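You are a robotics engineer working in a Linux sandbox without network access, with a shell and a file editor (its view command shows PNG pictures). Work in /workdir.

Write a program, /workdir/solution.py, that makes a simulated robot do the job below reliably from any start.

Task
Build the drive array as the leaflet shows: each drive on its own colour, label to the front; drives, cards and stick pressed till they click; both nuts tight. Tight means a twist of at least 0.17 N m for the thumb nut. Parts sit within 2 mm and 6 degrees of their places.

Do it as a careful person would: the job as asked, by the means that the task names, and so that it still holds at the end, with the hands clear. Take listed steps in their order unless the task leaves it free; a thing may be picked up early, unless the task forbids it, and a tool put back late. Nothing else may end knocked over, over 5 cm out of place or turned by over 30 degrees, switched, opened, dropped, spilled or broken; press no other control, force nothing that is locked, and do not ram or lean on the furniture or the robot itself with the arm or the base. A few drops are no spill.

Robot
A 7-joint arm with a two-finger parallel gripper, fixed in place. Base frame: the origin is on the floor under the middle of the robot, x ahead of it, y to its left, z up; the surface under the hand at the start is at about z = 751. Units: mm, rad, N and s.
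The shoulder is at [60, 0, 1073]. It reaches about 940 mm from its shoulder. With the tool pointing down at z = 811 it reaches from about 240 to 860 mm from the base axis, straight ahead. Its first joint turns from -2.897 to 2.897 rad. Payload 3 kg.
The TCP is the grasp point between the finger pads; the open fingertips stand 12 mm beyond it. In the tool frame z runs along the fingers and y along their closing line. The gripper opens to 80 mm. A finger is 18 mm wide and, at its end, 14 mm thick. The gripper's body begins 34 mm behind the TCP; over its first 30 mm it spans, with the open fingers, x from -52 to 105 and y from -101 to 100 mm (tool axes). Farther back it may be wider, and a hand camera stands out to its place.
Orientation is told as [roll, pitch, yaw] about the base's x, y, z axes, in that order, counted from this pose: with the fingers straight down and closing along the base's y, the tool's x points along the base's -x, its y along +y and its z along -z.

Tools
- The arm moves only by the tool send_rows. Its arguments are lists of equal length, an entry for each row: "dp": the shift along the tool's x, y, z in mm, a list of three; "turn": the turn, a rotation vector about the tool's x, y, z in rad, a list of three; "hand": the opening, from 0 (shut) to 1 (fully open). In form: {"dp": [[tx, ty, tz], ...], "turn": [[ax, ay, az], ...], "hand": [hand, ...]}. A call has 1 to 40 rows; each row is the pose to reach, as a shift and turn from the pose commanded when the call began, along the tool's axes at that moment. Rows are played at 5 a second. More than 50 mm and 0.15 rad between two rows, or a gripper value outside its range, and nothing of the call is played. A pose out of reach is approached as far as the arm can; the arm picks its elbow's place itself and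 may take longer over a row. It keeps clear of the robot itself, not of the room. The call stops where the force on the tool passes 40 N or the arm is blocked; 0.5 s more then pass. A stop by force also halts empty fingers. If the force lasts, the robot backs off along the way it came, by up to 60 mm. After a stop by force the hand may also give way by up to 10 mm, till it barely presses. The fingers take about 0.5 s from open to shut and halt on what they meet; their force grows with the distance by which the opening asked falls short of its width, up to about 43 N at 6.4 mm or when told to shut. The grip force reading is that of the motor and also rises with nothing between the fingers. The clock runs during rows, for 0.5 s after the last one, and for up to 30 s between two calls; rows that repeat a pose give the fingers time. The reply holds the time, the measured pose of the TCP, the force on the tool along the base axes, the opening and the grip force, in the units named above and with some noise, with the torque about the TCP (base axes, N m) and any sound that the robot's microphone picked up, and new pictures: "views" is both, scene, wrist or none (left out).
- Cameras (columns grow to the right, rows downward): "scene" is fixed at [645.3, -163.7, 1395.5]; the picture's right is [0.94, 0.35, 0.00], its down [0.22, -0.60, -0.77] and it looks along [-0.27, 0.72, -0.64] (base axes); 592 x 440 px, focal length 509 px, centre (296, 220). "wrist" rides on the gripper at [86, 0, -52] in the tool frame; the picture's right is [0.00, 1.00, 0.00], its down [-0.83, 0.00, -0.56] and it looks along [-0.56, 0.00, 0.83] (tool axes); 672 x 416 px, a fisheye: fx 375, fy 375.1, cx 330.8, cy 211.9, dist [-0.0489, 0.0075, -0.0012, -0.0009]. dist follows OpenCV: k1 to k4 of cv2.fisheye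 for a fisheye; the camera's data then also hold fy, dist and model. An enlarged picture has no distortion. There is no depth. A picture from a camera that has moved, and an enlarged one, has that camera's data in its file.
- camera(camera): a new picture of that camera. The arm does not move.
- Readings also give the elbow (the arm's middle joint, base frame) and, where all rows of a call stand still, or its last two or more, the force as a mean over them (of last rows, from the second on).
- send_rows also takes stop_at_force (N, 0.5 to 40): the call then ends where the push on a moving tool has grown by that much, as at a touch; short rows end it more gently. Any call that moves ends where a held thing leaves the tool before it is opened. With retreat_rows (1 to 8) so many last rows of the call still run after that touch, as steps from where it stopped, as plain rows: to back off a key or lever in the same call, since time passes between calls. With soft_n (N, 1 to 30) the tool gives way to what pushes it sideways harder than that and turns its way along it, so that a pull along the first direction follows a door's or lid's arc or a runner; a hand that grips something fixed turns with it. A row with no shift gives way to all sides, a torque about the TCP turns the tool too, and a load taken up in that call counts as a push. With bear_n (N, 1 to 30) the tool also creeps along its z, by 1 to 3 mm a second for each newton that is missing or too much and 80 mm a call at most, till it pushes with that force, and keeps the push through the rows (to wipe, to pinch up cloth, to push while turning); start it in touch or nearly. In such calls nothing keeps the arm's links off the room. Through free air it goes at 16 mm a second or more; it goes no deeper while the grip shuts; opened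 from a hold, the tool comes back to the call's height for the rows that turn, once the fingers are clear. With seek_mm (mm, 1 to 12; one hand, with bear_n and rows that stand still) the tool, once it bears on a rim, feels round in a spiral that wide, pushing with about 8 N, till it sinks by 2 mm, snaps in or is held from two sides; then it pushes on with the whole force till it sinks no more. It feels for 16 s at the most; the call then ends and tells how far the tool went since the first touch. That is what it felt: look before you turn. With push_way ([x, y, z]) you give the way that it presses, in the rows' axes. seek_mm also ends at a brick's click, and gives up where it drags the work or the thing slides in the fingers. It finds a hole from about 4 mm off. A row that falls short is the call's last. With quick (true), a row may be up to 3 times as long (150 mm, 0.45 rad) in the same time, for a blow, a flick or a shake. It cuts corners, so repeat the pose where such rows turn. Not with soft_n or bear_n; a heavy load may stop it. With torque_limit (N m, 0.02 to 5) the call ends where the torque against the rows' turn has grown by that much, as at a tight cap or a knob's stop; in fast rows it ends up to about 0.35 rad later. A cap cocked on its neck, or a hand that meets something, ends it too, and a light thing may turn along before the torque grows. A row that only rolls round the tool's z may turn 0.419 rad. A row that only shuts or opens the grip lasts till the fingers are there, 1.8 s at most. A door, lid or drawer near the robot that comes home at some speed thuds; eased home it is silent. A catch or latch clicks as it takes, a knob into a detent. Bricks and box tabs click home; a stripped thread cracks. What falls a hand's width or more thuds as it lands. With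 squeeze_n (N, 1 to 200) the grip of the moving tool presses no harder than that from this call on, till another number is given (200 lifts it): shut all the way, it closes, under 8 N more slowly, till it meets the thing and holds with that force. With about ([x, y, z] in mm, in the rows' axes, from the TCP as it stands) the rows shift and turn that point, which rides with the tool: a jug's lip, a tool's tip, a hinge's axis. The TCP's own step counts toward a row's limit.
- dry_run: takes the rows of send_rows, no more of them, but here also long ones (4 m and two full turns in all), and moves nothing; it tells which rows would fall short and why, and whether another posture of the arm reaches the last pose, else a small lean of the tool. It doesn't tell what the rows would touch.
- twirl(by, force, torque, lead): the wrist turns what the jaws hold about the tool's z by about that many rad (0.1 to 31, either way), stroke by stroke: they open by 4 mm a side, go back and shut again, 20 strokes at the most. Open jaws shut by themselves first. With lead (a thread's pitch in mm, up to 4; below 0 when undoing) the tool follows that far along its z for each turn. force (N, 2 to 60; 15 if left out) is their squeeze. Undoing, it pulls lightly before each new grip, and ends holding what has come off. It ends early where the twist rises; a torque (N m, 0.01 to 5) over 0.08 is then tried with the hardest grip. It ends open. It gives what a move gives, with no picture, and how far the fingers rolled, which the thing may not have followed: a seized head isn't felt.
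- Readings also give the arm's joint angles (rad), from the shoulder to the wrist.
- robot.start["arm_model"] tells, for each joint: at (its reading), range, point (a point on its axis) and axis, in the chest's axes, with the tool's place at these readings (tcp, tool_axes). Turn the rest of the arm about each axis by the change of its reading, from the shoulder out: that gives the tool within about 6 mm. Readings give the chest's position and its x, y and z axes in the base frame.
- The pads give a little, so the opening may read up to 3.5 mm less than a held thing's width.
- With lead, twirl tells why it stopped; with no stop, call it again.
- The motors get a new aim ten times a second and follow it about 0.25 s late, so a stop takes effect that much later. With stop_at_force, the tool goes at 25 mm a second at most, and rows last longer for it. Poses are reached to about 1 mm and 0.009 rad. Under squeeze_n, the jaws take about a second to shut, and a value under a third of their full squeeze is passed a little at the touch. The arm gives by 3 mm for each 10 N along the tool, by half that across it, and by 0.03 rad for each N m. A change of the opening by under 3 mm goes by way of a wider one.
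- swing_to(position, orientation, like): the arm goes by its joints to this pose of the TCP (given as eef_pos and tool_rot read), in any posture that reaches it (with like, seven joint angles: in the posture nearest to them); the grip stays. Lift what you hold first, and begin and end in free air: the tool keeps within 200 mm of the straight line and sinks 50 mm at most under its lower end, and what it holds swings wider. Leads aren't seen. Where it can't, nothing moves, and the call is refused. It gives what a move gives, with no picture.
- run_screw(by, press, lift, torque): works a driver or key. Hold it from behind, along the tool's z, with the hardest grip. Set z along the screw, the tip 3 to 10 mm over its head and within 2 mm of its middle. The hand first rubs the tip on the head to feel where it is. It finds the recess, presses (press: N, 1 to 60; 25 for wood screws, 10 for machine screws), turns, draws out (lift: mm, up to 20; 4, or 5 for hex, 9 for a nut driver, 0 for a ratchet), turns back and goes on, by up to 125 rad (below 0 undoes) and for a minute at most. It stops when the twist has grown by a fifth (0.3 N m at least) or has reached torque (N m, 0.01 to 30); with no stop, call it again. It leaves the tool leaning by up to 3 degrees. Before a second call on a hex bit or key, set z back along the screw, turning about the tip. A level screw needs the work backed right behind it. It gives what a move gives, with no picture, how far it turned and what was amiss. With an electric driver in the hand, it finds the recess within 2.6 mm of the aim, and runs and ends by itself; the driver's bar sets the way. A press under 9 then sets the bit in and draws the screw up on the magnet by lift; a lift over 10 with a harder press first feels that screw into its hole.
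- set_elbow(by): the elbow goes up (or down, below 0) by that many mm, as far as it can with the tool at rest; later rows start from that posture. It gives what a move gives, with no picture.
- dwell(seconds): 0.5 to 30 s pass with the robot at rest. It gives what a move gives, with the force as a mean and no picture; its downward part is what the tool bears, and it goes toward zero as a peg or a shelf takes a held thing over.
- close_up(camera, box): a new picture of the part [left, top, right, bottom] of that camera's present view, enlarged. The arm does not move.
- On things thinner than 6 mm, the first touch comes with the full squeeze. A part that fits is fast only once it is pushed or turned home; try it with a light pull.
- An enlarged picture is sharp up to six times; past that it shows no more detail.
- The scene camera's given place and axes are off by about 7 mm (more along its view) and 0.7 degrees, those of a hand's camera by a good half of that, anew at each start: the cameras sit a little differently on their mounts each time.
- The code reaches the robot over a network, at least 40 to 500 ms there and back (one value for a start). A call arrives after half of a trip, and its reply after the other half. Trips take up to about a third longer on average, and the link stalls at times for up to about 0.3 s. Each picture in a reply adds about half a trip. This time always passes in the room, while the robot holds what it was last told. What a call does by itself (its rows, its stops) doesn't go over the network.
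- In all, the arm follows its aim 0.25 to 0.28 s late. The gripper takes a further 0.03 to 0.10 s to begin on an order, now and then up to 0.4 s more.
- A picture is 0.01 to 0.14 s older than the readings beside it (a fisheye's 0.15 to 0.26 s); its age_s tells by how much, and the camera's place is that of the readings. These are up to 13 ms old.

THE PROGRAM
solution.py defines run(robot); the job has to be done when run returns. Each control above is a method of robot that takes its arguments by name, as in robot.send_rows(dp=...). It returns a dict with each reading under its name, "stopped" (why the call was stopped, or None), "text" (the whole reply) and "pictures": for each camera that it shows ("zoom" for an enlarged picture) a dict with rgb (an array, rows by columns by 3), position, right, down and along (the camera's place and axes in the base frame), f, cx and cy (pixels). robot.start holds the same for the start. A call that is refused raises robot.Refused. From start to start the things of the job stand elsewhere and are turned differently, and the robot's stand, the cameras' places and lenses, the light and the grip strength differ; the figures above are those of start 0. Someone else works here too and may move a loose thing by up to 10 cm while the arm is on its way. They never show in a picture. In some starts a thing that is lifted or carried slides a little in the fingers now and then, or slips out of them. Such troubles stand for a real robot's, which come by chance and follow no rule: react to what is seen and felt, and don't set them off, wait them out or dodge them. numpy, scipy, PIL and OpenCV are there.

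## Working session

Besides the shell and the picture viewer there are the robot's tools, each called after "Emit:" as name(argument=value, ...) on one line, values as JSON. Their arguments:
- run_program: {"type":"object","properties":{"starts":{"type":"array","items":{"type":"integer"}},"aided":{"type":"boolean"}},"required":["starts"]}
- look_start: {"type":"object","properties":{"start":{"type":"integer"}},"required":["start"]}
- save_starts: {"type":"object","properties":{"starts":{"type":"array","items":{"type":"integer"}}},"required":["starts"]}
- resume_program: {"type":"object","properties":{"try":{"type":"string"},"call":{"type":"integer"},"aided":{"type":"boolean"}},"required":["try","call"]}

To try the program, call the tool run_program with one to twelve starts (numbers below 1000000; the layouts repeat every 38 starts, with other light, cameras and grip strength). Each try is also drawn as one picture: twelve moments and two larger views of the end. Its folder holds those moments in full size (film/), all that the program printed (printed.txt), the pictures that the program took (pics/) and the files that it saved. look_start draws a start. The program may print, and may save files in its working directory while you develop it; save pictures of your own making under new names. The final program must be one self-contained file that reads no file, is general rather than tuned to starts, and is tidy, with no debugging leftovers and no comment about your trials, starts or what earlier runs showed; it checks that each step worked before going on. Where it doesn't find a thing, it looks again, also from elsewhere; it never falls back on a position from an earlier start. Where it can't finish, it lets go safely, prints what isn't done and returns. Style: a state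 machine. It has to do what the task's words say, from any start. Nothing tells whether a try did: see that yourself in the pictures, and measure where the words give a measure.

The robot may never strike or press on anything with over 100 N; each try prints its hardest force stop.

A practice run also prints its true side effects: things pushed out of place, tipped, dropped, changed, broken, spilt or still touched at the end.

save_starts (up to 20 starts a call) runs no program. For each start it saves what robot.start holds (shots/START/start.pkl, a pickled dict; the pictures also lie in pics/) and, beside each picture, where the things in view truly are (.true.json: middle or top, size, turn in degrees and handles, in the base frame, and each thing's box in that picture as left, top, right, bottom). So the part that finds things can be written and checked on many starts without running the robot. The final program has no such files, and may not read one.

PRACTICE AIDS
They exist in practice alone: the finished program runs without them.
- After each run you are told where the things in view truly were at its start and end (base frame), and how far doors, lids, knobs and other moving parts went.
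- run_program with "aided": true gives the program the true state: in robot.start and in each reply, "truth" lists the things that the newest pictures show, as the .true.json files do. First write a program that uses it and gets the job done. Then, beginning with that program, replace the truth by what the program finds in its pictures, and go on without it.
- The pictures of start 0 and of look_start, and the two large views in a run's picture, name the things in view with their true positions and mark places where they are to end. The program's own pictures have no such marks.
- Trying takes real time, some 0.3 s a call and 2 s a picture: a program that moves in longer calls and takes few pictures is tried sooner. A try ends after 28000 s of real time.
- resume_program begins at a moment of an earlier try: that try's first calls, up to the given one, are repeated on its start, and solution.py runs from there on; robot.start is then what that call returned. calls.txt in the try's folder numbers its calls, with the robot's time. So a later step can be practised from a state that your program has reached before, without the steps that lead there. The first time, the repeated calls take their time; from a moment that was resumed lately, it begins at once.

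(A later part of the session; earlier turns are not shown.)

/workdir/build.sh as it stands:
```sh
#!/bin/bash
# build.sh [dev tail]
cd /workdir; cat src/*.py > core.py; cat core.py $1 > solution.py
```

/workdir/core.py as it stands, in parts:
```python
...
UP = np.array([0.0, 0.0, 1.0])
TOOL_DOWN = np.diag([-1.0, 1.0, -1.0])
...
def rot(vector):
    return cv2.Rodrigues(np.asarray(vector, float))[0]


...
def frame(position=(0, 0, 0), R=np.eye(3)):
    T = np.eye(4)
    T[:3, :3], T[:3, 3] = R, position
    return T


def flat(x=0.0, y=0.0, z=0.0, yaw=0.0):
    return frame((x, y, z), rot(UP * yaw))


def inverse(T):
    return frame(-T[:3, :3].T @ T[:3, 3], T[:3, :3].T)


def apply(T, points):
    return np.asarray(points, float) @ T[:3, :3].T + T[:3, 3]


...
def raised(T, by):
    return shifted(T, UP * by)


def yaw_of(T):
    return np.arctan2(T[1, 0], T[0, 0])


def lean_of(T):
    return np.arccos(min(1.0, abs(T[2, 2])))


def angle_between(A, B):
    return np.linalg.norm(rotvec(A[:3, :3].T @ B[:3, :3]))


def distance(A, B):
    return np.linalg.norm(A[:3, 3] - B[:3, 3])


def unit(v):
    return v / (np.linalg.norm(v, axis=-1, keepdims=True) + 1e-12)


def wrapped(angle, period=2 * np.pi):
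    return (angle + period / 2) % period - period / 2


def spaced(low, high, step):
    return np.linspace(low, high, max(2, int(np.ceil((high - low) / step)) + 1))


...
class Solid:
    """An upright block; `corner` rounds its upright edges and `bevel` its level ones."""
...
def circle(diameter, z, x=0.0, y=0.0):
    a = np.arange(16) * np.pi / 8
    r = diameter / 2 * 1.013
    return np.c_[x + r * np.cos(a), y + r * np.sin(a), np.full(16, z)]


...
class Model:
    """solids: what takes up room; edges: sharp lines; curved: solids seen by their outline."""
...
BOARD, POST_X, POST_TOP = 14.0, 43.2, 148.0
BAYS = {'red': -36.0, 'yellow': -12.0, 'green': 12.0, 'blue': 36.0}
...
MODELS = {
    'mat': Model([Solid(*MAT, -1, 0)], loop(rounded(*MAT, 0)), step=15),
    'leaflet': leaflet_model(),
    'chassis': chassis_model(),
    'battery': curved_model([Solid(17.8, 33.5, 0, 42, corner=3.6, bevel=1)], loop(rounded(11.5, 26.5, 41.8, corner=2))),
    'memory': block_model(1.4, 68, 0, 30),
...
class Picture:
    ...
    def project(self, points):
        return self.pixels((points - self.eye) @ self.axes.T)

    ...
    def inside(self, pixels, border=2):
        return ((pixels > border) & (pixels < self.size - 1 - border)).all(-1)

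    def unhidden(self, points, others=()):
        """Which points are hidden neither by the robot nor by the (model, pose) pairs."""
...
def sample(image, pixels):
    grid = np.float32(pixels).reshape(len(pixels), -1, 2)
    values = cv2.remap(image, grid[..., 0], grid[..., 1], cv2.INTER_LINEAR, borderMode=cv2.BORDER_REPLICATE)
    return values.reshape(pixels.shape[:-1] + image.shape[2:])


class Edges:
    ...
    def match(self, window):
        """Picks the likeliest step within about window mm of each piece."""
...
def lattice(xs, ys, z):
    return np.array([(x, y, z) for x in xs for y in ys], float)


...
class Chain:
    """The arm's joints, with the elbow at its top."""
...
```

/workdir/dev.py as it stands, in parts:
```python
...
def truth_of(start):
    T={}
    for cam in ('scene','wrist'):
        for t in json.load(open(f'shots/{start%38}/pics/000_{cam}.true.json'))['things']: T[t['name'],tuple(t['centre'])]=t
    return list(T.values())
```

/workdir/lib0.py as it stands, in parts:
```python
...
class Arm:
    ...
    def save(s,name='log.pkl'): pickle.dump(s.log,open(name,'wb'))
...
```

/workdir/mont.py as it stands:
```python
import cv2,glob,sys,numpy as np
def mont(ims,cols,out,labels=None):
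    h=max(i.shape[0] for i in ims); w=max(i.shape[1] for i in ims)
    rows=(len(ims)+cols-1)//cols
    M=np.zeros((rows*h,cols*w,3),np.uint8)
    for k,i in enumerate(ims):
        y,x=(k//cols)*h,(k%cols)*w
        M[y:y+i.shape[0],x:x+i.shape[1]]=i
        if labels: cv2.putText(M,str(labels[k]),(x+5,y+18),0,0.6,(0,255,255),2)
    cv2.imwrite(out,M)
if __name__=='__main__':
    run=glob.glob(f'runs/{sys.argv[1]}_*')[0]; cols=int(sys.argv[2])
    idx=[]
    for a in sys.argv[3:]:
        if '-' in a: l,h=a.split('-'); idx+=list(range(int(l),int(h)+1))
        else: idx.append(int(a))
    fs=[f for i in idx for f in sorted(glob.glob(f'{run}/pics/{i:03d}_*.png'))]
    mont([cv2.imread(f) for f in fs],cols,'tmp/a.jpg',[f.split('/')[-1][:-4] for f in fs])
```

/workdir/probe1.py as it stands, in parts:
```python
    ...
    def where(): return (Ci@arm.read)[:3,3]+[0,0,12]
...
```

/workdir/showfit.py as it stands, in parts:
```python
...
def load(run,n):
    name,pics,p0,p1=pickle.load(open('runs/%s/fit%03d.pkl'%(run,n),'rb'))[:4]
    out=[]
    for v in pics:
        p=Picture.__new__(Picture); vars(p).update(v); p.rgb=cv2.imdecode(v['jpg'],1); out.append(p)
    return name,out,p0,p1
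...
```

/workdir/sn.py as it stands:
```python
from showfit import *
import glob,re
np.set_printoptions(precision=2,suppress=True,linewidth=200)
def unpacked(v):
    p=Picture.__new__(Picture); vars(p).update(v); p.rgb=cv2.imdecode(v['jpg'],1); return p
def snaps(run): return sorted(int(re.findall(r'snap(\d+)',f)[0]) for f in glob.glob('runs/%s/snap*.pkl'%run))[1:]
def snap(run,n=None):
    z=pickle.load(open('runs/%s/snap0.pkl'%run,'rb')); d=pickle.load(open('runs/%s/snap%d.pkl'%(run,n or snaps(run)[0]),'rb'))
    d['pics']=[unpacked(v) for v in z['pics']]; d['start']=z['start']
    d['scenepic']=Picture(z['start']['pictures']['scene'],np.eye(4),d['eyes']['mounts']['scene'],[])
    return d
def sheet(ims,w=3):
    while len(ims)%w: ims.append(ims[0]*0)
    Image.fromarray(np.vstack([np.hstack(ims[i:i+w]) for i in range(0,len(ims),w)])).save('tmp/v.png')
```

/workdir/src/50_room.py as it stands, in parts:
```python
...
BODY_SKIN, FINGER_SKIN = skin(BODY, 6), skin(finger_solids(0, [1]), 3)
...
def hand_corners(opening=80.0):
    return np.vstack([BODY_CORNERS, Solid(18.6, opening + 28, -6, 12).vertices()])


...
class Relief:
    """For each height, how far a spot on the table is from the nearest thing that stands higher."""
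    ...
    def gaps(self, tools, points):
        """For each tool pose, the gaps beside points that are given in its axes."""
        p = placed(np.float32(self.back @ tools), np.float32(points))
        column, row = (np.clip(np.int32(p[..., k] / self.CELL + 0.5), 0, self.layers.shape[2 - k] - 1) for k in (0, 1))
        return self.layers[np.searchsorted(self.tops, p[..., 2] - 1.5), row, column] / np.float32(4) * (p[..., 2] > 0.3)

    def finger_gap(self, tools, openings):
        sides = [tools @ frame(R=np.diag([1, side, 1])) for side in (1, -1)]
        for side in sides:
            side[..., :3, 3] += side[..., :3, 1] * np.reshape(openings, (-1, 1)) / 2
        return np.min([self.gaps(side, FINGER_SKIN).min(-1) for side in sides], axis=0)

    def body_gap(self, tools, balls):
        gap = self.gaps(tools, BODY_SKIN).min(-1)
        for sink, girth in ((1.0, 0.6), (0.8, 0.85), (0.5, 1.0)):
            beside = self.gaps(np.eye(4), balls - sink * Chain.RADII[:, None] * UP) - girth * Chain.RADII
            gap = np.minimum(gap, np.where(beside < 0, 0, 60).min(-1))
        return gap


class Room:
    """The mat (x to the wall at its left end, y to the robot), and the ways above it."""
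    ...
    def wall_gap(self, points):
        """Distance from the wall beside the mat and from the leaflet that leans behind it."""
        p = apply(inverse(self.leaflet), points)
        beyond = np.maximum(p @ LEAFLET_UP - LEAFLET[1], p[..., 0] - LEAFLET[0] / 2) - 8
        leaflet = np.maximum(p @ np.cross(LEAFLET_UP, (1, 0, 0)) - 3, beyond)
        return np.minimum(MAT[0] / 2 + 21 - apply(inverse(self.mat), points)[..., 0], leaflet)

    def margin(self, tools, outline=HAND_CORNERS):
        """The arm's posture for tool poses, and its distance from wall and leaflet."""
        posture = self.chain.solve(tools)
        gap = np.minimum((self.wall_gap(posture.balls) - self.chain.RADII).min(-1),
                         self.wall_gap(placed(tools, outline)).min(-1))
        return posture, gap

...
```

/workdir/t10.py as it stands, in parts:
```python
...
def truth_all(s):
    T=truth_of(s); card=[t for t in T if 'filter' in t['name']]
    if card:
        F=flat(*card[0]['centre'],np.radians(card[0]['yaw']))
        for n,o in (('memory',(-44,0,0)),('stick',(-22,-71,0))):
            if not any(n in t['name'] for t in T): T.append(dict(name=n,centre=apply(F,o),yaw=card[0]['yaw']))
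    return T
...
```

View /workdir/tmp/v.png

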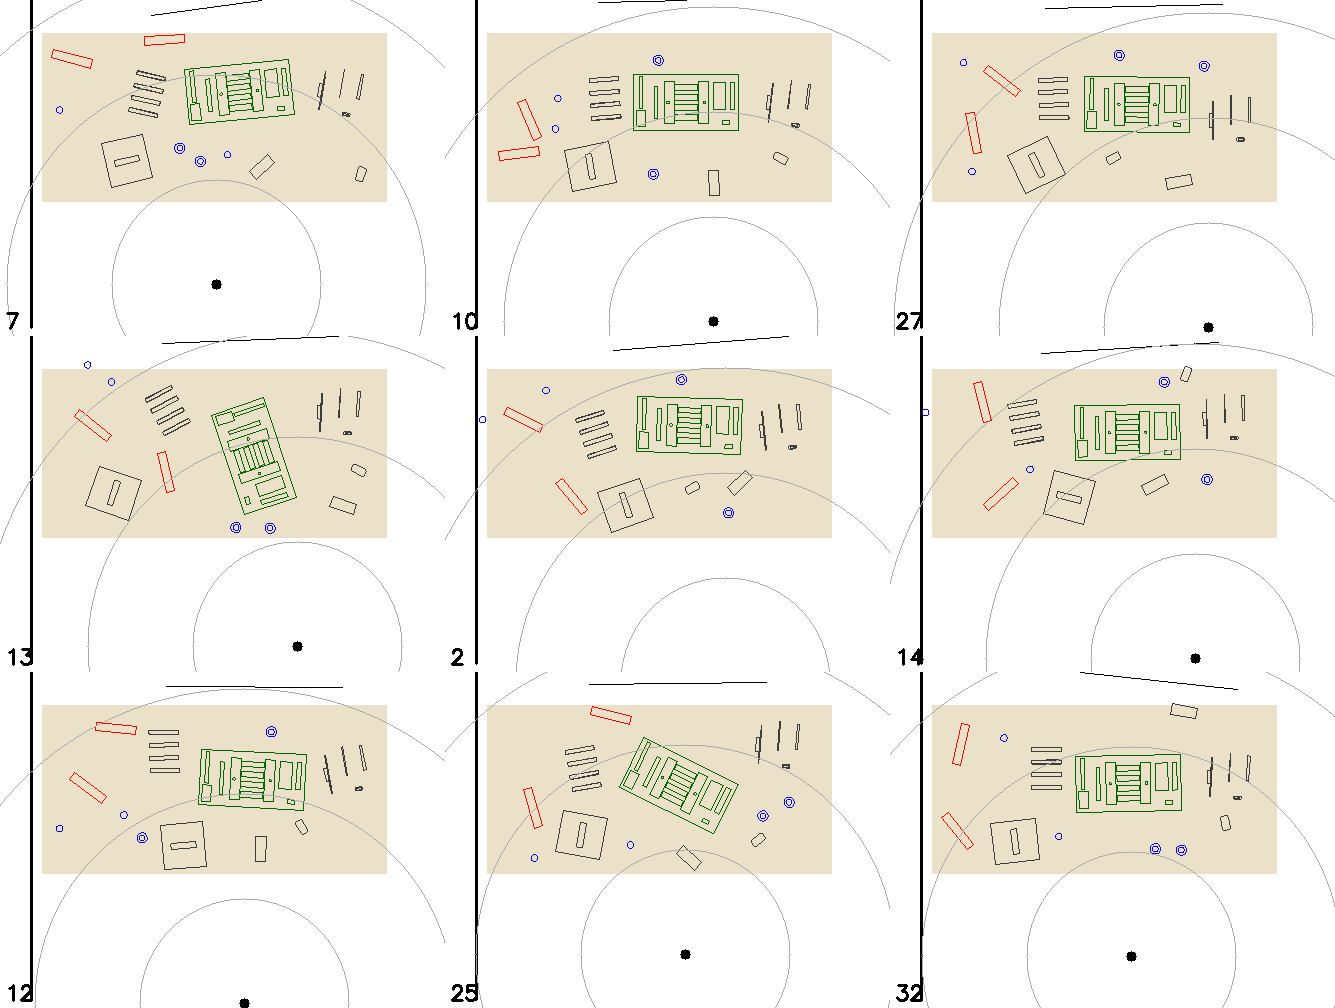

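```bash
cd /workdir && cp -r src tmp/src_ctx5 && cat > src/55_parts.py <<'E'

# ----------------------------------------------------------------------------- parts and grips

# A way to grip: across the part's x (axis 0) or y (axis 1), whose faces are `width` apart, `length`
# long and reach from `low` up to `top`; they lie `middle` off the part's origin.
Jaws = namedtuple('Jaws', 'axis width length low top cost middle', defaults=(0.0, 0.0))

# turns: how many turns about z leave it the same (0: any); lifted: how high its holder keeps it;
# entry: how far it slides into its seat; early: how far above the seat it may be let go;
# click: whether it is pressed home; weight: in N.
Kind = namedtuple('Kind', 'turns lifted entry early click weight jaws')
KINDS = {
    'battery': Kind(2, 0, 8, 4, False, 0.5, [Jaws(0, 17.8, 28, 2, 41.5), Jaws(1, 33.5, 12, 2, 41.5, 0.1)]),
    'memory': Kind(2, 6, 5, 0, True, 0.1, [Jaws(0, 4, 64, 8, 29), Jaws(1, 68, 1.4, 8, 30, 0.5)]),
    'card': Kind(1, 6, 8, 4, True, 0.5, [Jaws(0, 1.6, 91.7, 10, 64)]),
    'filter': Kind(2, 6, 10, 6, False, 0.2, [Jaws(0, 6, 59.7, 10, 60), Jaws(1, 59.7, 6, 10, 60, 0.1)]),
    'stick': Kind(2, 6, 11, 4, True, 0.1, [Jaws(1, 8, 13, 14, 47), Jaws(0, 18, 3, 14, 47, 0.2)]),
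    'fan': Kind(2, 0, 10, 6, False, 0.8, [Jaws(1, 59.7, 24.8, 2, 60), Jaws(0, 24.8, 59.7, 2, 60, 0.2)]),
    'comb': Kind(1, 0, 134, 16, False, 1.05, [Jaws(0, 20, 96, 2, 60, middle=2.3)]),
    'sleeve': Kind(0, 0, 74, 16, False, 0.3, [Jaws(0, 15, 1, 2, 57)]),
    'drive': Kind(1, 6, 54, 10, True, 1.1, [Jaws(0, 69.8, 9.2, 60, 110), Jaws(1, 9.6, 69.8, 60, 110, 0.2)]),
    'plate': Kind(2, 0, 17, 0, False, 1.4, [Jaws(0, 14, 58, 4, 19.5)]),
    'nut': Kind(0, 0, 13, 0, False, 0.4, [Jaws(0, 24, 1, 10, 20)]),
}

PAD, TIP = np.array([0.0, 0.0, 3.0]), np.array([0.0, 0.0, 12.0])
PAD_POINTS = np.array([(x, 0, z) for x in range(-8, 9, 2) for z in range(-5, 12, 2)])
LEANS = np.radians([0, 7, -7, 14, -14, 21, -21, 28, -28, 36, -36, 45, -45, 55, -55, 65, -65])

# hold: the tool's pose in the part's frame
Grip = namedtuple('Grip', 'hold width cost')


def hand_skin(opening):
    """Points on the fingers and on the near side of the gripper's body."""
    finger = FINGER_SKIN[::3] + [0, opening / 2, 0]
    return np.vstack([BODY_SKIN[BODY_SKIN[:, 2] > -70], finger, finger * [1, -1, 1]])


@functools.lru_cache(None)
def grips_of(kind):
    """All firm grips on a kind of part; the cost grows with lean, leverage and a small or shallow hold."""
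    model, grips = MODELS[kind], []
    for jaws in KINDS[kind].jaws:
        across = np.eye(3)[jaws.axis]
        along = np.cross(UP, across)
        reach = jaws.length / 2 - 4
        offsets = spaced(0, reach, 11) if reach > 2 else [0, 3, 6.5] if kind in ('drive', 'sleeve') else [0]
        depths = [d for d in (24, 16, 9, 4.5, 1) if jaws.top - d > jaws.low]
        sides = (1, -1) if KINDS[kind].turns == 1 else (1,)
        hand = hand_skin(jaws.width + 6)
        for side, offset, lean, depth in itertools.product(sides, np.unique([offsets, np.negative(offsets)]),
                                                           LEANS, depths):
            y, z = side * across, rot(across * lean) @ -UP
            R = np.c_[np.cross(y, z), y, z]
            hold = frame(across * jaws.middle + along * offset + UP * (jaws.top - depth) - R @ PAD, R)
            pad = apply(hold, PAD_POINTS)
            on = (np.abs(pad @ along) < jaws.length / 2 + 0.6) & (pad[:, 2] > jaws.low) & (pad[:, 2] < jaws.top)
            share = on.mean() * 18 / min(max(jaws.length, 2), 18)
            pads = pad + [[y * jaws.width / 2], [-y * jaws.width / 2]]
            if (share > 0.3 and min(s.gap(apply(hold, hand)).min() for s in model.solids) > 1
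                    and min(s.gap(pads).min() for s in model.solids) > -0.7):
                leverage = abs(offset) / (12 if reach <= 2 else 40)
                slight = 2 * max(0.9 - share, 0) ** 2 + 0.04 * (depths[0] - depth)
                grips.append(Grip(hold, jaws.width, jaws.cost + 0.8 * abs(lean) + lean ** 2 + leverage + slight))
    return grips


@functools.lru_cache(None)
def presses_of(kind):
    """All ways to set the shut fingers' tips on the top of a kind of part."""
    model, presses = MODELS[kind], []
    top = max(model.solids, key=lambda solid: solid.middle[2] + solid.half[2])
    long = np.eye(3)[top.half[:2].argmax()]
    for yaw, lean, shift, offset in itertools.product(np.arange(24) * np.pi / 12, np.radians([0, 10, -10, 20, -20]),
                                                      (0, 5, -5), (0, 0.3, -0.3, 0.6, -0.6)):
        R = rot(UP * yaw) @ rot([0, lean, 0]) @ TOOL_DOWN
        touch = TIP + [9 * np.sign(-R[2, 0]) if lean else shift, 0, 0]
        hold = frame(top.middle + (UP + offset * long) * top.half - R @ touch, R)
        seam = abs(R[:, 0] @ long) if top.half.min() < 3 else 0
        if not (lean and shift) and seam < 0.9 and min(s.gap(apply(hold, hand_skin(0))).min() for s in model.solids) > -0.5:
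            presses.append(Grip(hold, 0.0, 2 * abs(lean) + abs(shift) / 25 + 1.5 * abs(offset) + seam / 3))
    return presses


class Thing:
    """A part, with its step in the leaflet and the seats (in the chassis' frame) that it may take."""

    def __init__(self, step, name, kind, colours, seats):
        self.step, self.name, self.kind, self.colours, self.seats = step, name, kind, colours, seats
        self.model = MODELS[kind]
        self.turns, self.lifted, self.entry, self.early, self.click, self.weight, _ = KINDS[kind]
        self.pose = self.seat = self.holder = None
        self.done = False

    @property
    def twins(self):
        """The turns about its z after which it is the same."""
        count = self.turns or 24
        return np.array([flat(yaw=2 * np.pi * k / count) for k in range(count)])

    def holder_at(self, pose):
        """(model, pose) of the plate and the slot that it stands in."""
        x, y = 2 * self.model.solids[0].half[:2]
        solids = [Solid(x + 50, y + 40, -self.lifted, 0), Solid(x + 6, y + 6, 0, 10)]
        return Model(solids), flat(*pose[:3, 3], yaw_of(pose))


def leaflet_parts():
    """The parts in the leaflet's order."""
    def posts(z):
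        return [flat(-POST_X, 0, z), flat(POST_X, 0, z, np.pi)]

    def drives(step, *colours):
        return [Thing(step, f'{c} drive', 'drive', [None, c], [flat(0, BAYS[c], 20)]) for c in colours]

    def pair(step, name, kind, colour, z):
        return [Thing(step, f'{n} {name}', kind, [colour], posts(BOARD + z)) for n in ('first', 'second')]

    return [Thing(2, 'purple battery', 'battery', ['purple'], [flat(-107.3, -37.6, BOARD)]),
            Thing(2, 'memory card', 'memory', ['teal'], [flat(-108, 24, BOARD)]),
            Thing(3, 'red controller card', 'card', ['crimson'], [flat(-72, 0, BOARD)]),
            Thing(4, 'dust filter', 'filter', ['white'], [flat(110.4, 14.5, BOARD)]),
            Thing(4, 'orange stick', 'stick', ['orange'], [flat(95, -48, BOARD)]),
            Thing(5, 'fan', 'fan', ['black'], [flat(79.5, 14.5, BOARD)]),
            *pair(6, 'comb', 'comb', 'white', 0), *pair(7, 'sleeve', 'sleeve', 'steel', 60),
            *drives(8, 'green', 'blue'), *drives(9, 'yellow', 'red'),
            Thing(10, 'top plate', 'plate', ['steel', 'black'], [flat(0, 0, BOARD + 117)]),
            *pair(11, 'thumb nut', 'nut', 'brass', 121)]


# start, end: the part's poses when the fingers have shut and when they open; openings: of the
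# fingers there; seated: whether the end is at its seat
Plan = namedtuple('Plan', 'cost grip start end openings seated')

# For each grip: the least cost of taking or leaving the part, and the pose and the opening for it.
Choice = namedtuple('Choice', 'cost pose opening')


class Planner:
    """Chooses a grip that the hand has room for where a part is and where it goes."""
    TAKE, LEAVE, TURN = {14: 0, 9: 0.15, 5.5: 0.5}, {8: 0, 5.5: 0.15, 3.5: 0.5}, {60: 0, 45: 0, 30: 0}
    DETOUR = 1.5

    def __init__(self, room, obstacles, part, grips=None):
        self.room, self.obstacles, self.part = room, obstacles, part
        self.relief = Relief(room.mat, obstacles)
        self.grips = grips or grips_of(part.kind)
        self.holds = np.array([grip.hold for grip in self.grips])
        self.widths = np.array([grip.width for grip in self.grips])
        self.costs = np.array([grip.cost for grip in self.grips])

    def reach_costs(self, tools, rise):
        """The cost of tool poses, and of the ways straight up from them, to the arm and at the walls."""
        lifted = np.stack([tools] * 3)
        lifted[..., 2, 3] += np.array([0, rise / 2, rise])[:, None]
        posture, gap = self.room.margin(lifted, hand_corners(self.widths.max() + 10))
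        q = posture.joints
        cost = (3 * np.maximum(1.1 - q[..., 2], 0) + np.maximum(np.abs(q[..., 3]) - 0.6, 0)
                + 2 * np.maximum(0.45 - q[..., 4], 0) + 3 * np.maximum(0.1 - posture.slack, 0)
                + np.maximum(1 - gap / 25, 0) + np.maximum(1 - gap / 5, 0))
        return np.where((posture.slack > 0) & (gap > 0), cost, np.inf).max(0), posture.balls[0]

    def choose(self, poses, spares, usable=True, surcharge=0.0, best=None):
        """The Choice among poses of the part, for the grips that are usable; spares: {mm of opening: cost}."""
        count = len(self.grips)
        best = best or Choice(np.full(count, np.inf), np.zeros((count, 4, 4)), np.zeros(count))
        for pose in poses:
            k = np.flatnonzero(usable & (best.cost > surcharge + 0.05) & ((pose @ self.holds)[:, 2, 2] < -0.2))
            cost, balls = self.reach_costs(pose @ self.holds[k], self.room.table + self.room.ABOVE_ALL - pose[2, 3])
            k, cost, balls = (v[cost + surcharge < best.cost[k]] for v in (k, cost + surcharge, balls))
            tools = pose @ self.holds[k]
            gap = self.relief.body_gap(tools, balls)
            k, tools, cost = (v[gap > 2.5] for v in (k, tools, cost + np.maximum(1 - gap / 10, 0)))
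            for spare, extra in spares.items():
                opening = np.minimum(self.widths[k] + spare, 80)
                gap = self.relief.finger_gap(tools, opening)
                total = np.where(gap > 0.9, cost + extra + 1.5 * np.maximum(1 - gap / 4, 0), np.inf)
                better = total < best.cost[k]
                best.cost[k[better]], best.pose[k[better]], best.opening[k[better]] = total[better], pose, opening[better]
        return best

    def take(self, pose):
        """The Choice for taking the part; a comb may be turned on the spot by the fingers as they shut."""
        part = self.part
        best = self.choose(pose @ part.twins, self.TAKE)
        if part.kind == 'comb' and (best.cost + self.costs).min() > 2.5:
            beside = Planner(self.room, self.obstacles + [(part.model, pose)], part)
            central = np.abs(self.holds[:, 1] @ np.r_[PAD, 1]) < 12
            for way in (1, -1):
                for angle in np.radians([10, 20, 30, 40, 50, 60]):
                    turned = pose @ flat(yaw=way * angle)
                    if self.relief.gaps(turned, part.model.points).min() < 3:
                        break
                    beside.choose([turned], self.TURN, central, 2 + angle, best)
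        return best

    def leave(self, seats):
        """The Choice for leaving the part at one of the seats, or in its guide a little above it."""
        part, best = self.part, None
        usable = np.array([part.kind != 'nut' or lean_of(hold) < 0.01 for hold in self.holds])
        for early in np.unique(np.minimum([0, 4, 8, 12, 16], part.early)):
            surcharge = 0.4 * bool(early) + early / 8
            best = self.choose([raised(seat, early) for seat in seats], self.LEAVE, usable, surcharge, best)
        return best

    def join(self, take, leave, seated):
        total = self.costs + take.cost + leave.cost
        k = total.argmin()
        return Plan(total[k], self.grips[k], take.pose[k], leave.pose[k], (take.opening[k], leave.opening[k]), seated)

    def cheapest(self, choice, count=40):
        total = self.costs + choice.cost
        return total <= min(np.sort(total)[:count][-1], 99)

    def free_spots(self):
        """Poses on the mat, in easy reach, with the most room round them."""
        points = apply(self.room.mat, lattice(range(-320, 241, 20), range(-120, 141, 20), 0))
        around = np.vstack([circle(d, 1) for d in (1, 60, 120, 170)])
        room = np.minimum(self.relief.gaps(np.eye(4), points[:, None] + around), 30)
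        awkward = np.abs(np.linalg.norm((points - self.room.chain.shoulder)[:, :2], axis=1) - 500)
        score = room.mean(1) - np.maximum(awkward - 60, 0) / 15 - 100 * (room[:, :32].min(1) < 28)
        spots = []
        while len(spots) < 3 and score.max() > -50:
            spots.append(flat(*points[score.argmax()]))
            score[np.linalg.norm(points - spots[-1][:3, 3], axis=1) < 90] = -100
        return spots

    def plan(self, pose, seats, detour=DETOUR):
        """The cheapest Plan: to a seat, or to a free spot from where another grip takes it there."""
        part = self.part
        take, leave = self.take(pose), self.leave(seats)
        best = self.join(take, leave, True)
        if angle_between(best.start, pose) > 0.1 and part.turns == 1:
            best = best._replace(cost=np.inf)
        bound = (self.costs + take.cost).min() + (self.costs + leave.cost).min() + self.costs.min() + detour
        if best.cost > bound and part.kind not in ('card', 'memory'):
            first, second = self.cheapest(take), self.cheapest(leave)
            for spot in self.free_spots():
                for yaw in np.arange(0, 2 * np.pi / part.turns, np.pi / 6) if part.turns else [0]:
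                    poses = spot @ flat(yaw=yaw) @ part.twins
                    there = self.join(take, self.choose(poses, self.TAKE, first), False)
                    if there.cost < best.cost:
                        cost = there.cost + self.join(self.choose(poses, self.TAKE, second), leave, True).cost + detour
                        if cost < best.cost:
                            best = there._replace(cost=cost)
        return best
E
sed -i 's|MAT\[0\] / 2 + 21 - apply|MAT[0] / 2 + 22 - apply|' src/50_room.py
cat > t12.py <<'E'
from t10 import *
import sys
ROOMS=pickle.load(open('tmp/rooms.pkl','rb')); mats={s:v[0] for s,v in ROOMS.items()}
KEY={'battery':'battery','memory':'memory','card':'controller','filter':'filter','stick':'stick','fan':'fan','comb':'comb','sleeve':'sleeve','plate':'plate','nut':'nut'}
def layout(s):
    T=truth_all(s); parts=leaflet_parts(); used=[]
    for p in parts:
        key=KEY.get(p.kind) or p.colours[1]+' array'
        c=[t for t in T if key in t['name'] and not any(t is u for u in used)]
        if not c: continue
        t=c[0]; used.append(t)
        p.pose=flat(*t['centre'][:2],752+p.lifted,np.radians(t['yaw']))@{'comb':flat(2.3,0,0,np.pi),'card':flat(4)}.get(p.kind,np.eye(4))
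    t=[t for t in T if 'chassis' in t['name']][0]
    return flat(*t['centre'][:2],752,np.radians(t['yaw'])),[p for p in parts if p.pose is not None]
def obstacles(C,parts,p): return [(MODELS['chassis'],C)]+[(q.model,q.pose) for q in parts if q is not p]+[q.holder for q in parts if q.holder]
def seats_of(C,parts,p): return np.array([C@x@t for x in p.seats if not any(q.done and q.kind==p.kind and distance(q.pose,C@x)<1 for q in parts) for t in p.twins])
def setup(s):
    C,parts=layout(s); room=Room(Chain(pickle.load(open(f'shots/{s}/start.pkl','rb'))),mats[s]); room.leaflet=ROOMS[s][1]
    for p in parts:
        if p.lifted: p.holder=p.holder_at(p.pose)
        if p.kind=='sleeve' and apply(inverse(room.mat),p.pose[:3,3])[0]>412:
            y=apply(inverse(room.mat),p.pose[:3,3])[1]; p.pose=room.mat@frame((417,y,0),rot([0,.165,0]))
    return C,parts,room
def tell(p,r,pose=None):
    h=r.grip.hold; e=r.end[2,3]-752-p.seats[0][2,3] if r.seated else 0; a=np.degrees(angle_between(pose,r.start)) if pose is not None and p.turns==1 else 0
    return '%s %.1f w%d l%d o%d z%d'%(p.kind[:4],r.cost,r.grip.width,round(np.degrees(lean_of(h))),np.linalg.norm(apply(h,PAD)[:2]),p.model.height-apply(h,PAD)[2])+(' E%d'%round(e) if e>1 else '')+(' T%d'%round(a) if a>1 else '')
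def do(C,parts,room,p):
    pl=Planner(room,obstacles(C,parts,p),p); seats=seats_of(C,parts,p)
    r=pl.plan(p.pose,seats); txt=''; cost=r.cost; pose=p.pose
    if np.isfinite(r.cost) and not r.seated:
        txt='VIA '+tell(p,r,pose)+' > '; pose=r.end; r=pl.plan(r.end,seats,9)
    if not np.isfinite(r.cost):
        txt=p.kind.upper()+(' NONE-pick' if np.isinf(pl.take(p.pose).cost.min()) else '')+(' NONE-place' if np.isinf(pl.leave(seats).cost.min()) else '')+' r=%d'%np.linalg.norm(p.pose[:2,3]-[60,0]); p.pose=seats[0]
    else: txt+=tell(p,r,pose); p.pose=min(seats,key=lambda T:distance(T,r.end)+angle_between(T,r.end))
    p.done=True
    return cost,txt
if __name__=='__main__':
  for s in map(int,sys.argv[1:]):
    C,parts,room=setup(s); out=[]; t0=time.time()
    for step in sorted({p.step for p in parts}):
        L=[p for p in parts if p.step==step]; keep=[p.pose for p in L]; res=[]
        for order in itertools.permutations(L):
            for p,T in zip(L,keep): p.pose,p.done=T,False
            r=[do(C,parts,room,p) for p in order]; res.append((sum(min(c,99) for c,_ in r),r,[p.pose for p in L]))
            if res[-1][0]<(1 if step==2 else 12): break
        _,r,poses=min(res,key=lambda v:v[0])
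        for p,T in zip(L,poses): p.pose=T
        out+=[t for c,t in r if c>3.6 or len(sys.argv)<4]
    print(s,'%.0fs'%(time.time()-t0),' | '.join(out),flush=True)
E
./build.sh; (python3 t12.py 9 0 > tmp/a.txt & python3 t12.py 7 10 > tmp/b.txt; wait); sort -n tmp/a.txt tmp/b.txt
```

```text
9 27s memo 0.9 w68 l0 o0 z9 | batt 1.3 w17 l7 o0 z16 | card 1.5 w1 l0 o41 z24 | filt 0.2 w59 l0 o0 z24 | stic 0.3 w18 l7 o0 z25 | fan 0.8 w59 l14 o0 z24 | comb 2.2 w20 l21 o33 z9 | comb 3.6 w20 l7 o33 z1 E4 | slee 0.7 w15 l0 o0 z16 | slee 0.3 w15 l0 o0 z16 | driv 1.8 w9 l0 o0 z4 | driv 0.0 w69 l0 o0 z24 | driv 2.0 w69 l0 o6 z16 | driv 0.0 w69 l0 o0 z24 | plat 0.8 w14 l14 o0 z1 | nut 0.4 w24 l0 o0 z4 | VIA nut 2.9 w24 l14 o0 z4 > nut 0.8 w24 l0 o0 z4Traceback (most recent call last):
  File "/workdir/t12.py", line 44, in <module>
    r=[do(C,parts,room,p) for p in order]; res.append((sum(min(c,99) for c,_ in r),r,[p.pose for p in L]))
       ~~^^^^^^^^^^^^^^^^
  File "/workdir/t12.py", line 29, in do
    r=pl.plan(p.pose,seats); txt=''; cost=r.cost; pose=p.pose
  File "/workdir/core.py", line 1245, in plan
    if angle_between(best.start, pose) > 0.1 and part.turns == 1:
       ~~~~~~~~~~~~~^^^^^^^^^^^^^^^^^^
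  File "/workdir/core.py", line 69, in angle_between
    return np.linalg.norm(rotvec(A[:3, :3].T @ B[:3, :3]))
                          ~~~~~~^^^^^^^^^^^^^^^^^^^^^^^^^
  File "/workdir/core.py", line 31, in rotvec
    return Rotation.from_matrix(R).as_rotvec()
           ~~~~~~~~~~~~~~~~~~~~^^^
  File "scipy/spatial/transform/_rotation.pyx", line 1143, in scipy.spatial.transform._rotation.Rotation.from_matrix
ValueError: Non-positive determinant (left-handed or null coordinate frame) in rotation matrix 0: [[0. 0. 0.]
 [0. 0. 0.]
 [0. 0. 0.]].
Traceback (most recent call last):
  File "/workdir/t12.py", line 44, in <module>
    r=[do(C,parts,room,p) for p in order]; res.append((sum(min(c,99) for c,_ in r),r,[p.pose for p in L]))
       ~~^^^^^^^^^^^^^^^^
  File "/workdir/t12.py", line 29, in do
    r=pl.plan(p.pose,seats); txt=''; cost=r.cost; pose=p.pose
  File "/workdir/core.py", line 1245, in plan
    if angle_between(best.start, pose) > 0.1 and part.turns == 1:
       ~~~~~~~~~~~~~^^^^^^^^^^^^^^^^^^
  File "/workdir/core.py", line 69, in angle_between
    return np.linalg.norm(rotvec(A[:3, :3].T @ B[:3, :3]))
                          ~~~~~~^^^^^^^^^^^^^^^^^^^^^^^^^
  File "/workdir/core.py", line 31, in rotvec
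    return Rotation.from_matrix(R).as_rotvec()
           ~~~~~~~~~~~~~~~~~~~~^^^
  File "scipy/spatial/transform/_rotation.pyx", line 1143, in scipy.spatial.transform._rotation.Rotation.from_matrix
ValueError: Non-positive determinant (left-handed or null coordinate frame) in rotation matrix 0: [[0. 0. 0.]
 [0. 0. 0.]
 [0. 0. 0.]].
```

```bash
cd /workdir && sed -i 's/np.zeros((count, 4, 4)), np.zeros(count))/np.stack([np.eye(4)] * count), np.zeros(count))/' src/55_parts.py && ./build.sh; (python3 t12.py $(seq 0 2 37) > tmp/a.txt & python3 t12.py $(seq 1 2 37) > tmp/b.txt; wait); sort -n tmp/a.txt tmp/b.txt | sed 's/VIA //g; s/comb/C/g'
```

```text
Still running in the background as job /tmp/bash_jobs.1000/6daa81ba383d (pid 5007).
```

```bash
cd /workdir; cat /tmp/bash_jobs.1000/6daa81ba383d/rc 2>/dev/null; pgrep -af t12.py; sort -n tmp/a.txt tmp/b.txt | sed 's/VIA //g; s/comb/C/g'
```

```text
0
0 44s COMB NONE-pick r=776
1 34s 
2 30s C 4.6 w20 l14 o2 z24 > C 2.8 w20 l21 o33 z9 | C 3.7 w20 l7 o33 z1 E4 | slee 4.6 w15 l45 o6 z24
3 28s C 4.6 w20 l0 o2 z24 > C 2.6 w20 l21 o44 z24 | C 4.1 w20 l7 o33 z1 E4
4 38s C 5.1 w20 l14 o2 z24 > C 3.3 w20 l14 o44 z1 | COMB NONE-pick r=707
5 29s C 4.3 w20 l7 o2 z24 > C 1.6 w20 l21 o44 z24 | C 4.2 w20 l7 o33 z1 E4
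6 27s C 3.7 w20 l14 o33 z1
7 33s C 4.6 w20 l7 o33 z1 E4 | C 6.0 w20 l7 o2 z24 > C 4.3 w20 l0 o44 z1 E8
8 26s C 4.0 w20 l14 o44 z1 | C 3.8 w20 l0 o2 z16 > C 1.9 w20 l21 o33 z9
9 28s 
10 28s C 3.8 w20 l21 o22 z1 E4 | C 4.2 w20 l14 o33 z1
11 30s C 4.6 w20 l7 o44 z1 E12
12 26s C 4.0 w20 l0 o44 z1 E8
13 29s C 3.6 w20 l7 o33 z1 E4 | nut 3.8 w24 l14 o0 z1 > nut 0.6 w24 l0 o0 z4
14 34s C 6.7 w20 l14 o33 z9 > C 3.0 w20 l21 o33 z4 | slee 5.9 w15 l55 o6 z9
15 31s C 6.0 w20 l0 o2 z24 > C 2.8 w20 l21 o44 z24 | C 3.8 w20 l14 o44 z1
16 36s C 4.3 w20 l21 o11 z24 > C 1.9 w20 l21 o44 z24 | C 3.8 w20 l14 o22 z4 E4
17 46s COMB NONE-pick r=724
18 33s C 4.2 w20 l7 o33 z1 E4
19 36s 
20 45s COMB NONE-pick r=679
21 47s COMB NONE-pick r=738
22 39s C 3.9 w20 l7 o33 z1 E4
23 38s COMB NONE-pick r=674
24 33s C 5.9 w20 l36 o2 z1 E8
25 31s C 4.5 w20 l7 o33 z1 E4 | C 4.7 w20 l7 o33 z1 E8
26 28s C 3.7 w20 l7 o33 z1 E4
27 28s C 4.5 w20 l0 o33 z1 E12
28 21s C 3.9 w20 l7 o33 z1 E4
29 20s C 3.8 w20 l7 o33 z1 E4 | C 5.2 w20 l7 o44 z1 E12
30 29s COMB NONE-pick r=646
31 27s COMB NONE-pick r=737
32 23s C 4.6 w20 l7 o33 z1 E4 | C 6.8 w20 l28 o44 z1 E16
33 35s COMB NONE-pick r=863
34 26s C 3.6 w20 l14 o2 z24 > C 1.9 w20 l21 o33 z9
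35 28s 
36 28s C 3.6 w20 l28 o44 z1
37 27s C 4.8 w20 l36 o11 z1 E8 | C 4.9 w20 l7 o44 z1 E12
```

```bash
cd /workdir && python3 - <<'E'
s=open('src/55_parts.py').read()
s=s.replace("self.relief.gaps(turned, part.model.points).min() < 3","self.relief.gaps(raised(turned, 1), part.model.points).min() < 3")
s=s.replace("slight = 2 * max(0.9 - share, 0) ** 2 + 0.04 * (depths[0] - depth)","slight = 2 * max(0.9 - share, 0) ** 2 + ((22 - depth) ** 2 - (22 - depths[0]) ** 2) / 250")
s=s.replace("""        for early in np.unique(np.minimum([0, 4, 8, 12, 16], part.early)):
            surcharge = 0.4 * bool(early) + early / 8""","""        for early in np.unique(np.minimum(np.arange(0, 30, 4), part.early)):
            surcharge = 0.3 * bool(early) + early / 18""")
s=s.replace("Kind(1, 0, 134, 16,","Kind(1, 0, 134, 28,")
open('src/55_parts.py','w').write(s)
E
./build.sh; (timeout 500 python3 t12.py 0 4 17 20 21 9 32 > tmp/a.txt & timeout 500 python3 t12.py 23 30 31 33 7 11 37 > tmp/b.txt; wait); sort -n tmp/a.txt tmp/b.txt | sed 's/VIA //g; s/comb/C/g'
```

```text
0 46s C 7.8 w20 l0 o11 z24 T30 > C 2.7 w20 l14 o22 z16 E16
4 35s C 7.9 w20 l21 o2 z24 T50 > C 2.7 w20 l14 o22 z16 E16 | C 3.9 w20 l36 o11 z9 E24
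7 22s C 3.8 w20 l7 o33 z16 E28 | nut 4.0 w24 l14 o0 z4 > nut 1.5 w24 l0 o0 z4 | nut 3.9 w24 l14 o0 z4 > nut 1.5 w24 l0 o0 z4
9 25s 
11 21s 
17 31s C 7.2 w20 l7 o2 z24 T50 > C 2.7 w20 l14 o22 z16 E16 | nut 3.7 w24 l14 o0 z4 > nut 1.1 w24 l0 o0 z4
20 25s C 8.0 w20 l7 o2 z24 T50 > C 2.7 w20 l14 o22 z16 E16
21 26s C 6.1 w20 l7 o2 z24 T50 > C 1.6 w20 l21 o44 z24 | C 3.9 w20 l0 o44 z16 E24
23 42s C 7.3 w20 l14 o2 z24 T50 > C 2.7 w20 l14 o22 z16 E16
30 48s C 9.4 w20 l36 o2 z16 T50 > C 1.6 w20 l21 o44 z24
31 28s C 8.1 w20 l28 o2 z16 T50 > C 1.6 w20 l21 o44 z24
32 24s C 4.0 w20 l14 o33 z16 E16 | C 5.5 w20 l28 o44 z9 E24 | nut 4.0 w24 l21 o0 z4 > nut 1.3 w24 l0 o0 z4 | nut 3.9 w24 l14 o0 z4 > nut 1.3 w24 l0 o0 z4
33 36s COMB NONE-pick r=863
37 23s C 3.9 w20 l0 o33 z16 E28 | C 3.6 w20 l7 o44 z16 E16
```

```bash
cd /workdir && python3 - <<'E'
s=open('src/55_parts.py').read()
a=s.index("            central = np.abs"); b=s.index("        return best\n\n    def leave")
s=s[:a]+'''            for way, pivot in itertools.product((1, -1), (0, 22, -22)):
                near = np.abs(self.holds[:, 1] @ np.r_[PAD, 1] - pivot) < 12
                for angle in np.radians(np.arange(10, 61 - abs(pivot) / 2.2, 10)):
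                    turned = pose @ flat(0, pivot, 0, way * angle) @ flat(0, -pivot)
                    if self.relief.gaps(raised(turned, 1), part.model.points).min() < 3:
                        break
                    beside.choose([turned], self.TURN, near, 2 + angle + abs(pivot) / 30, best)
'''+s[b:]
open('src/55_parts.py','w').write(s)
E
./build.sh; cat > t21.py <<'E'
from t12 import *
s=int(sys.argv[1]); C,parts,room=setup(s)
for p in parts:
    if p.step<6: p.pose=C@p.seats[0]; p.done=True
for p in parts:
    if p.kind=='comb':
        pl=Planner(room,obstacles(C,parts,p),p); t=pl.take(p.pose); k=(t.cost+pl.costs).argmin()
        print(apply(inverse(room.mat),p.pose[:3,3]),t.cost[k],np.degrees(angle_between(t.pose[k],p.pose)),np.degrees(lean_of(pl.holds[k])),apply(pl.holds[k],PAD))
        if np.isinf(t.cost[k]):
            for a in range(-60,61,10):
                T=p.pose@flat(yaw=np.radians(a)); tools=T@pl.holds; post,gap=room.margin(tools,hand_corners(30)); bg=pl.relief.body_gap(tools,post.balls)
                c,_=pl.reach_costs(tools,175)
                print(a,'sweep',pl.relief.gaps(raised(T,1),p.model.points).min(),'reach',(post.slack>0).sum(),'wall',((post.slack>0)&(gap>0)).sum(),'rise',np.isfinite(c).sum(),'body',(np.isfinite(c)&(bg>2.5)).sum())
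E
python3 t21.py 33
```

```text
[ 326.65 -104.72    0.  ] 4.801363704457457 39.99999999999999 27.999999999999996 [ 2.3 11.  44. ]
[344.21 168.01   0.  ] 0.6948741201117975 0.0 7.000000000000024 [  2.3 -33.   36. ]
```

```bash
cd /workdir && cat seg.sh; for r in 024_start9 027_start5 027_start16 027_start19 027_start21 027_start24 027_start28 027_start35; do echo == $r; awk '/locate red controller/{f=1} /locate dust/{f=0} f' runs/$r/log.txt | awk '/  plan /{print substr($0,1,60)} / insert /{g=1} /release|skip/{g=0} g' | grep -v "^#" | tail -n +1 | sed -E 's/\{.stop_at_force.: ([0-9]+)\}/s\1/; s/Q \[[^]]*\] //; s/ t[0-9]+//; s/send_ //; s/  +/ /g' | grep -v " s5 " | cut -c1-150; done
```

```text
#!/bin/bash
# seg.sh run from_call to_call
awk -v a=$2 -v b=$3 '{ if (match($0,/#[0-9]+/)) n=substr($0,RSTART+1,RLENGTH-1)+0; if (n>=a && n<=b) print }' /workdir/runs/$1/log.txt | sed -e "s/{'stop_at_force': \([0-9.]*\)}/<\1/" -e 's/send_ //' -e 's/, / /g' -e 's/  */ /g' -e 's/\[ /[/g' -e 's/ \]/]/g' -e 's/ sd \[.*//' -e 's/ t[0-9]* F/ F/' -e 's/ pic[0-9]*//' | { [ -n "$Q" ] && cat || sed -e 's/Q \[[^]]*\] //'; } | grep -v '^ #[0-9]* [0-9]* <5 F[^|]*o [0-9.]* $' | cut -c1-${W:-170}
== 024_start9
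 plan 1.6 w2 lean0 pad [ 0. 41.8 56. ] [15.6 9.6] True 
 #121 12 s16 F [-3.0, -3.5, 9.3] o 0.6 rel [-0.5 0.3 4.3] r[-0.5 -0.2 0.3] 
 #122 12 s16 F [-0.2, 0.4, 0.4] o 0.6 rel [-0.4 0.4 0.3] r[-0.4 -0.2 0.4] heard: snap | STOP
== 027_start5
 plan 1.4 w2 lean21 pad [ 0. 20.9 56. ] [15.6 9.6] True
 #140 12 s16 F [-0.8, -0.8, 9.1] o 1.2 rel [ 0.7 -0.4 3.8] r[-0.5 0.2 0.1] 
 #141 11 s16 F [-2.3, -0.1, 2.1] o 1.2 rel [ 0.7 -0.2 0.3] r[-0.3 0.4 -0. ] heard: snap | STOP
== 027_start16
 plan 1.1 w2 lean21 pad [ 0. 20.9 56. ] [15.6 9.6] True
 #140 12 s16 F [-0.7, 0.2, 10.4] o 1.2 rel [0.6 0.9 4.1] r[-0.1 -0.1 -0.1] 
 HELD #141 insert red controller card [-4.3 -0.4 0.3 2. 0.3]
 #141 12 s16 F [-0.9, 1.5, 0.0] o 1.1 rel [0.1 1.7 0.9] r[ 0.1 -0.1 -0.1] heard: snap | STOP
== 027_start19
 plan 1.1 w2 lean21 pad [ 0. 20.9 56. ] [15.6 9.6] True
 #142 11 s16 F [-3.2, -1.2, 7.1] o 1.0 rel [-0.1 -0.3 4.4] r[-0.2 -0.1 -0.1] 
 #143 12 s16 F [-6.4, -2.1, 18.6] o 1.0 rel [-0.5 -0.1 -0.5] r[-0.3 -0.1 0. ] heard: snap
== 027_start21
 plan 1.5 w2 lean0 pad [ 0. -41.8 56. ] [15.6 9.6] Tr
 #112 11 s16 F [-1.9, -0.5, 7.5] o 0.7 rel [ 0. -0.1 4.1] r[0.5 0.1 0.1] 
 HELD #113 insert red controller card [-4.1 0.1 0.8 2. -0.2]
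 #113 12 s16 F [1.6, 3.2, 1.5] o 0.7 rel [ 0. -0.9 0.5] r[0.4 0.2 0.1] heard: snap | STOP
== 027_start24
 plan 1.3 w2 lean7 pad [ 0. -31.4 56. ] [15.6 9.6] Tr
 HELD #141 insert red controller card [-4.7 0.4 0.4 2. 0.8]
 #141 11 s16 F [-3.7, -2.2, 8.6] o 1.2 rel [ 1.6 -0.1 3.7] r[ 0.4 0.1 -0.4] 
 #142 11 s16 F [-1.4, -5.6, 22.2] o 1.3 rel [ 2.5 -1.3 -0.2] r[ 0.1 -0.1 -0.3] 
 HELD #143 insert red controller card [-5.5 0.8 2.3 4. 0.7]
 #143 12 s30 F [-3.7, -5.8, 4.8] o 1.3 rel [ 2.6 -1.7 -0.3] r[-0. 0.5 -0.2] stops so far: 1, the hardest at 42 N | stopped in row 11: the force on the
== 027_start28
 plan 1.3 w2 lean14 pad [ 0. 20.9 56. ] [15.6 9.6] True
 #141 11 s16 F [-2.8, -0.1, 9.1] o 1.1 rel [0.8 0.1 4.3] r[-0.2 0.1 0.2] 
 #142 12 s16 F [-0.5, 0.5, 1.1] o 1.1 rel [0.4 0.3 0.3] r[-0. 0.3 0.1] heard: snap | STOP
== 027_start35
 plan 1.2 w2 lean21 pad [ 0. 20.9 56. ] [15.6 9.6] True
 #140 12 s16 F [-1.9, -1.6, 10.6] o 1.1 rel [0.7 0. 3.8] r[-0.4 -0. 0.2] 
 #141 11 s16 F [-2.1, -2.4, 2.5] o 1.1 rel [0.6 0.2 0.9] r[-0.3 0.1 0. ] heard: snap | STOP
```

```bash
cd /workdir && cat > chk.py <<'E'
import sys,re,glob,collections
import numpy as np
R=collections.defaultdict(list)
for d in sorted(glob.glob('runs/%s_start*'%sys.argv[1])):
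    st=''
    for l in open(d+'/log.txt'):
        m=re.match(r'#(\d+) pic\d+ (\w+)',l)
        if m: st=m.group(2)
        m=re.match(r'\s+fit (\d+) (\w+) (\d) q([\d.]+) (\[.*?\]) d \[(.*?)\] r\[(.*?)\]',l)
        if m and st==sys.argv[2] and m.group(2)!='chassis':
            v=np.array(m.group(6).split(),float); r=np.array(m.group(7).split(),float)
            R[m.group(2)].append('%s:q%d z%.1f%s%s'%(d.split('start')[1],float(m.group(4))*100,v[2],' xy%.0f'%np.hypot(*v[:2]) if np.hypot(*v[:2])>1.2 else '',' r%.0f'%np.abs(r).max() if np.abs(r).max()>1.5 else ''))
for k,v in R.items(): print(k,' '.join(v))
E
python3 chk.py 027 check
```

```text
battery 16:q78 z-0.3 19:q71 z1.6 21:q90 z0.6 24:q97 z1.1 28:q89 z0.6 34:q88 z0.6 35:q96 z1.0 5:q87 z-1.8
memory 16:q89 z10.1 19:q90 z0.2 24:q99 z6.9 28:q99 z0.9 34:q97 z1.2 35:q94 z0.4 5:q100 z-0.5
card 16:q92 z-1.1 19:q98 z0.8 21:q96 z1.0 24:q56 z-7.4 28:q99 z0.8 35:q68 z4.2 5:q80 z-6.6
filter 16:q66 z2.9 19:q91 z0.7 21:q69 z-1.0 28:q71 z-0.5 35:q98 z-0.6 5:q70 z1.4
stick 16:q96 z0.9 xy1 r3 19:q88 z0.1 21:q98 z-0.7 24:q82 z0.1 35:q45 z-3.4 5:q97 z-1.5
comb 16:q53 z7.4 19:q98 z0.6 24:q97 z-0.1 24:q99 z-0.1 28:q99 z-0.2 35:q97 z0.4 35:q99 z0.3 5:q96 z1.1 5:q100 z0.3
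sleeve 16:q36 z-5.8 16:q98 z-0.2 19:q26 z-2.7 21:q22 z-7.7 21:q10 z7.3 24:q100 z-0.1 24:q94 z1.0 28:q21 z-8.6 28:q94 z-0.6 35:q98 z-0.1 35:q96 z0.0 5:q99 z-0.4 5:q97 z0.1
drive 16:q93 z0.0 16:q95 z-0.5 16:q98 z-0.2 19:q77 z1.9 19:q92 z0.3 19:q97 z0.3 19:q83 z0.1 21:q100 z0.1 21:q97 z0.9 21:q100 z0.1 21:q100 z0.1 24:q75 z-5.2 24:q98 z0.4 24:q98 z0.3 24:q100 z0.3 28:q76 z-0.1 28:q100 z0.1 28:q94 z0.2 28:q99 z-0.1 35:q97 z0.5 35:q93 z0.6 35:q94 z0.7 35:q87 z0.6 5:q100 z0.0 5:q99 z-0.1 5:q97 z-0.0 5:q100 z0.1
nut 16:q100 z4.6 16:q100 z5.3 19:q100 z5.8 19:q94 z6.1 21:q97 z6.0 21:q88 z6.1 r2 24:q100 z6.0 24:q100 z5.7 28:q95 z5.4 28:q86 z5.3 35:q97 z5.7 35:q59 z3.1 5:q100 z5.2 5:q54 z8.2
fan 19:q64 z0.5 21:q90 z-0.2 24:q97 z-0.7 28:q96 z0.0 35:q96 z-0.2 5:q99 z-1.0
plate 35:q93 z-0.3
```

```bash
cd /workdir && cat > t22.py <<'E'
from sn import *
from dev import truth_of
rows=[]
for run in ['024_start9']+['027_start%d'%s for s in (5,16,19,21,24,28,34,35)]:
    d=snap(run); s=int(run.split('start')[1]); T=truth_of(s); parts=d['parts']; ims=[]
    others=[(MODELS[p['kind']],p['pose']) for p in parts]
    for p in parts:
        if p['kind']!='drive': continue
        t=[t for t in T if p['colours'][1]+' array' in t['name']][0]
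        pose=p['pose']
        if abs(wrapped(yaw_of(pose)-np.radians(t['yaw'])))>1.5: pose=pose@flat(yaw=np.pi)
        oth=[(m,P) for (m,P),q in zip(others,parts) if q is not p]+[(Model([p_ for p_ in MODELS['drive'].solids[1:]]),pose)]
        for side in (0,1):
            P=pose@flat(yaw=np.pi*side); g=np.stack(np.meshgrid(np.arange(-35,35,1.),[-4.7],np.arange(110,50,-1.),indexing='ij'),-1)[:,0].transpose(1,0,2)
            w=apply(P,g); best=None
            for pic in d['pics']:
                inc=unit(pic.eye-w[20,35])@-P[:3,1]; px=pic.project(w); ok=pic.inside(px)&pic.unhidden(w,oth[:-1])
                sc=inc*ok[12:40].mean()
                if inc>0.15 and (best is None or sc>best[0]): best=(sc,inc,sample(pic.rgb,px)*ok[...,None])
            im=np.zeros((60,70,3),np.uint8) if best is None else np.uint8(255*(best[2]/255.)**.6)
            im=cv2.resize(im,None,fx=2,fy=2); 
            if best: cv2.putText(im,'%.2f'%best[1],(2,116),0,.4,(255,255,255),1)
            ims.append(np.pad(im,((2,2),(2,2+8*side),(0,0))))
    rows.append(np.hstack(ims))
Image.fromarray(np.vstack(rows)).save('tmp/v.png')
E
python3 t22.py
```

```text
(no output)
```

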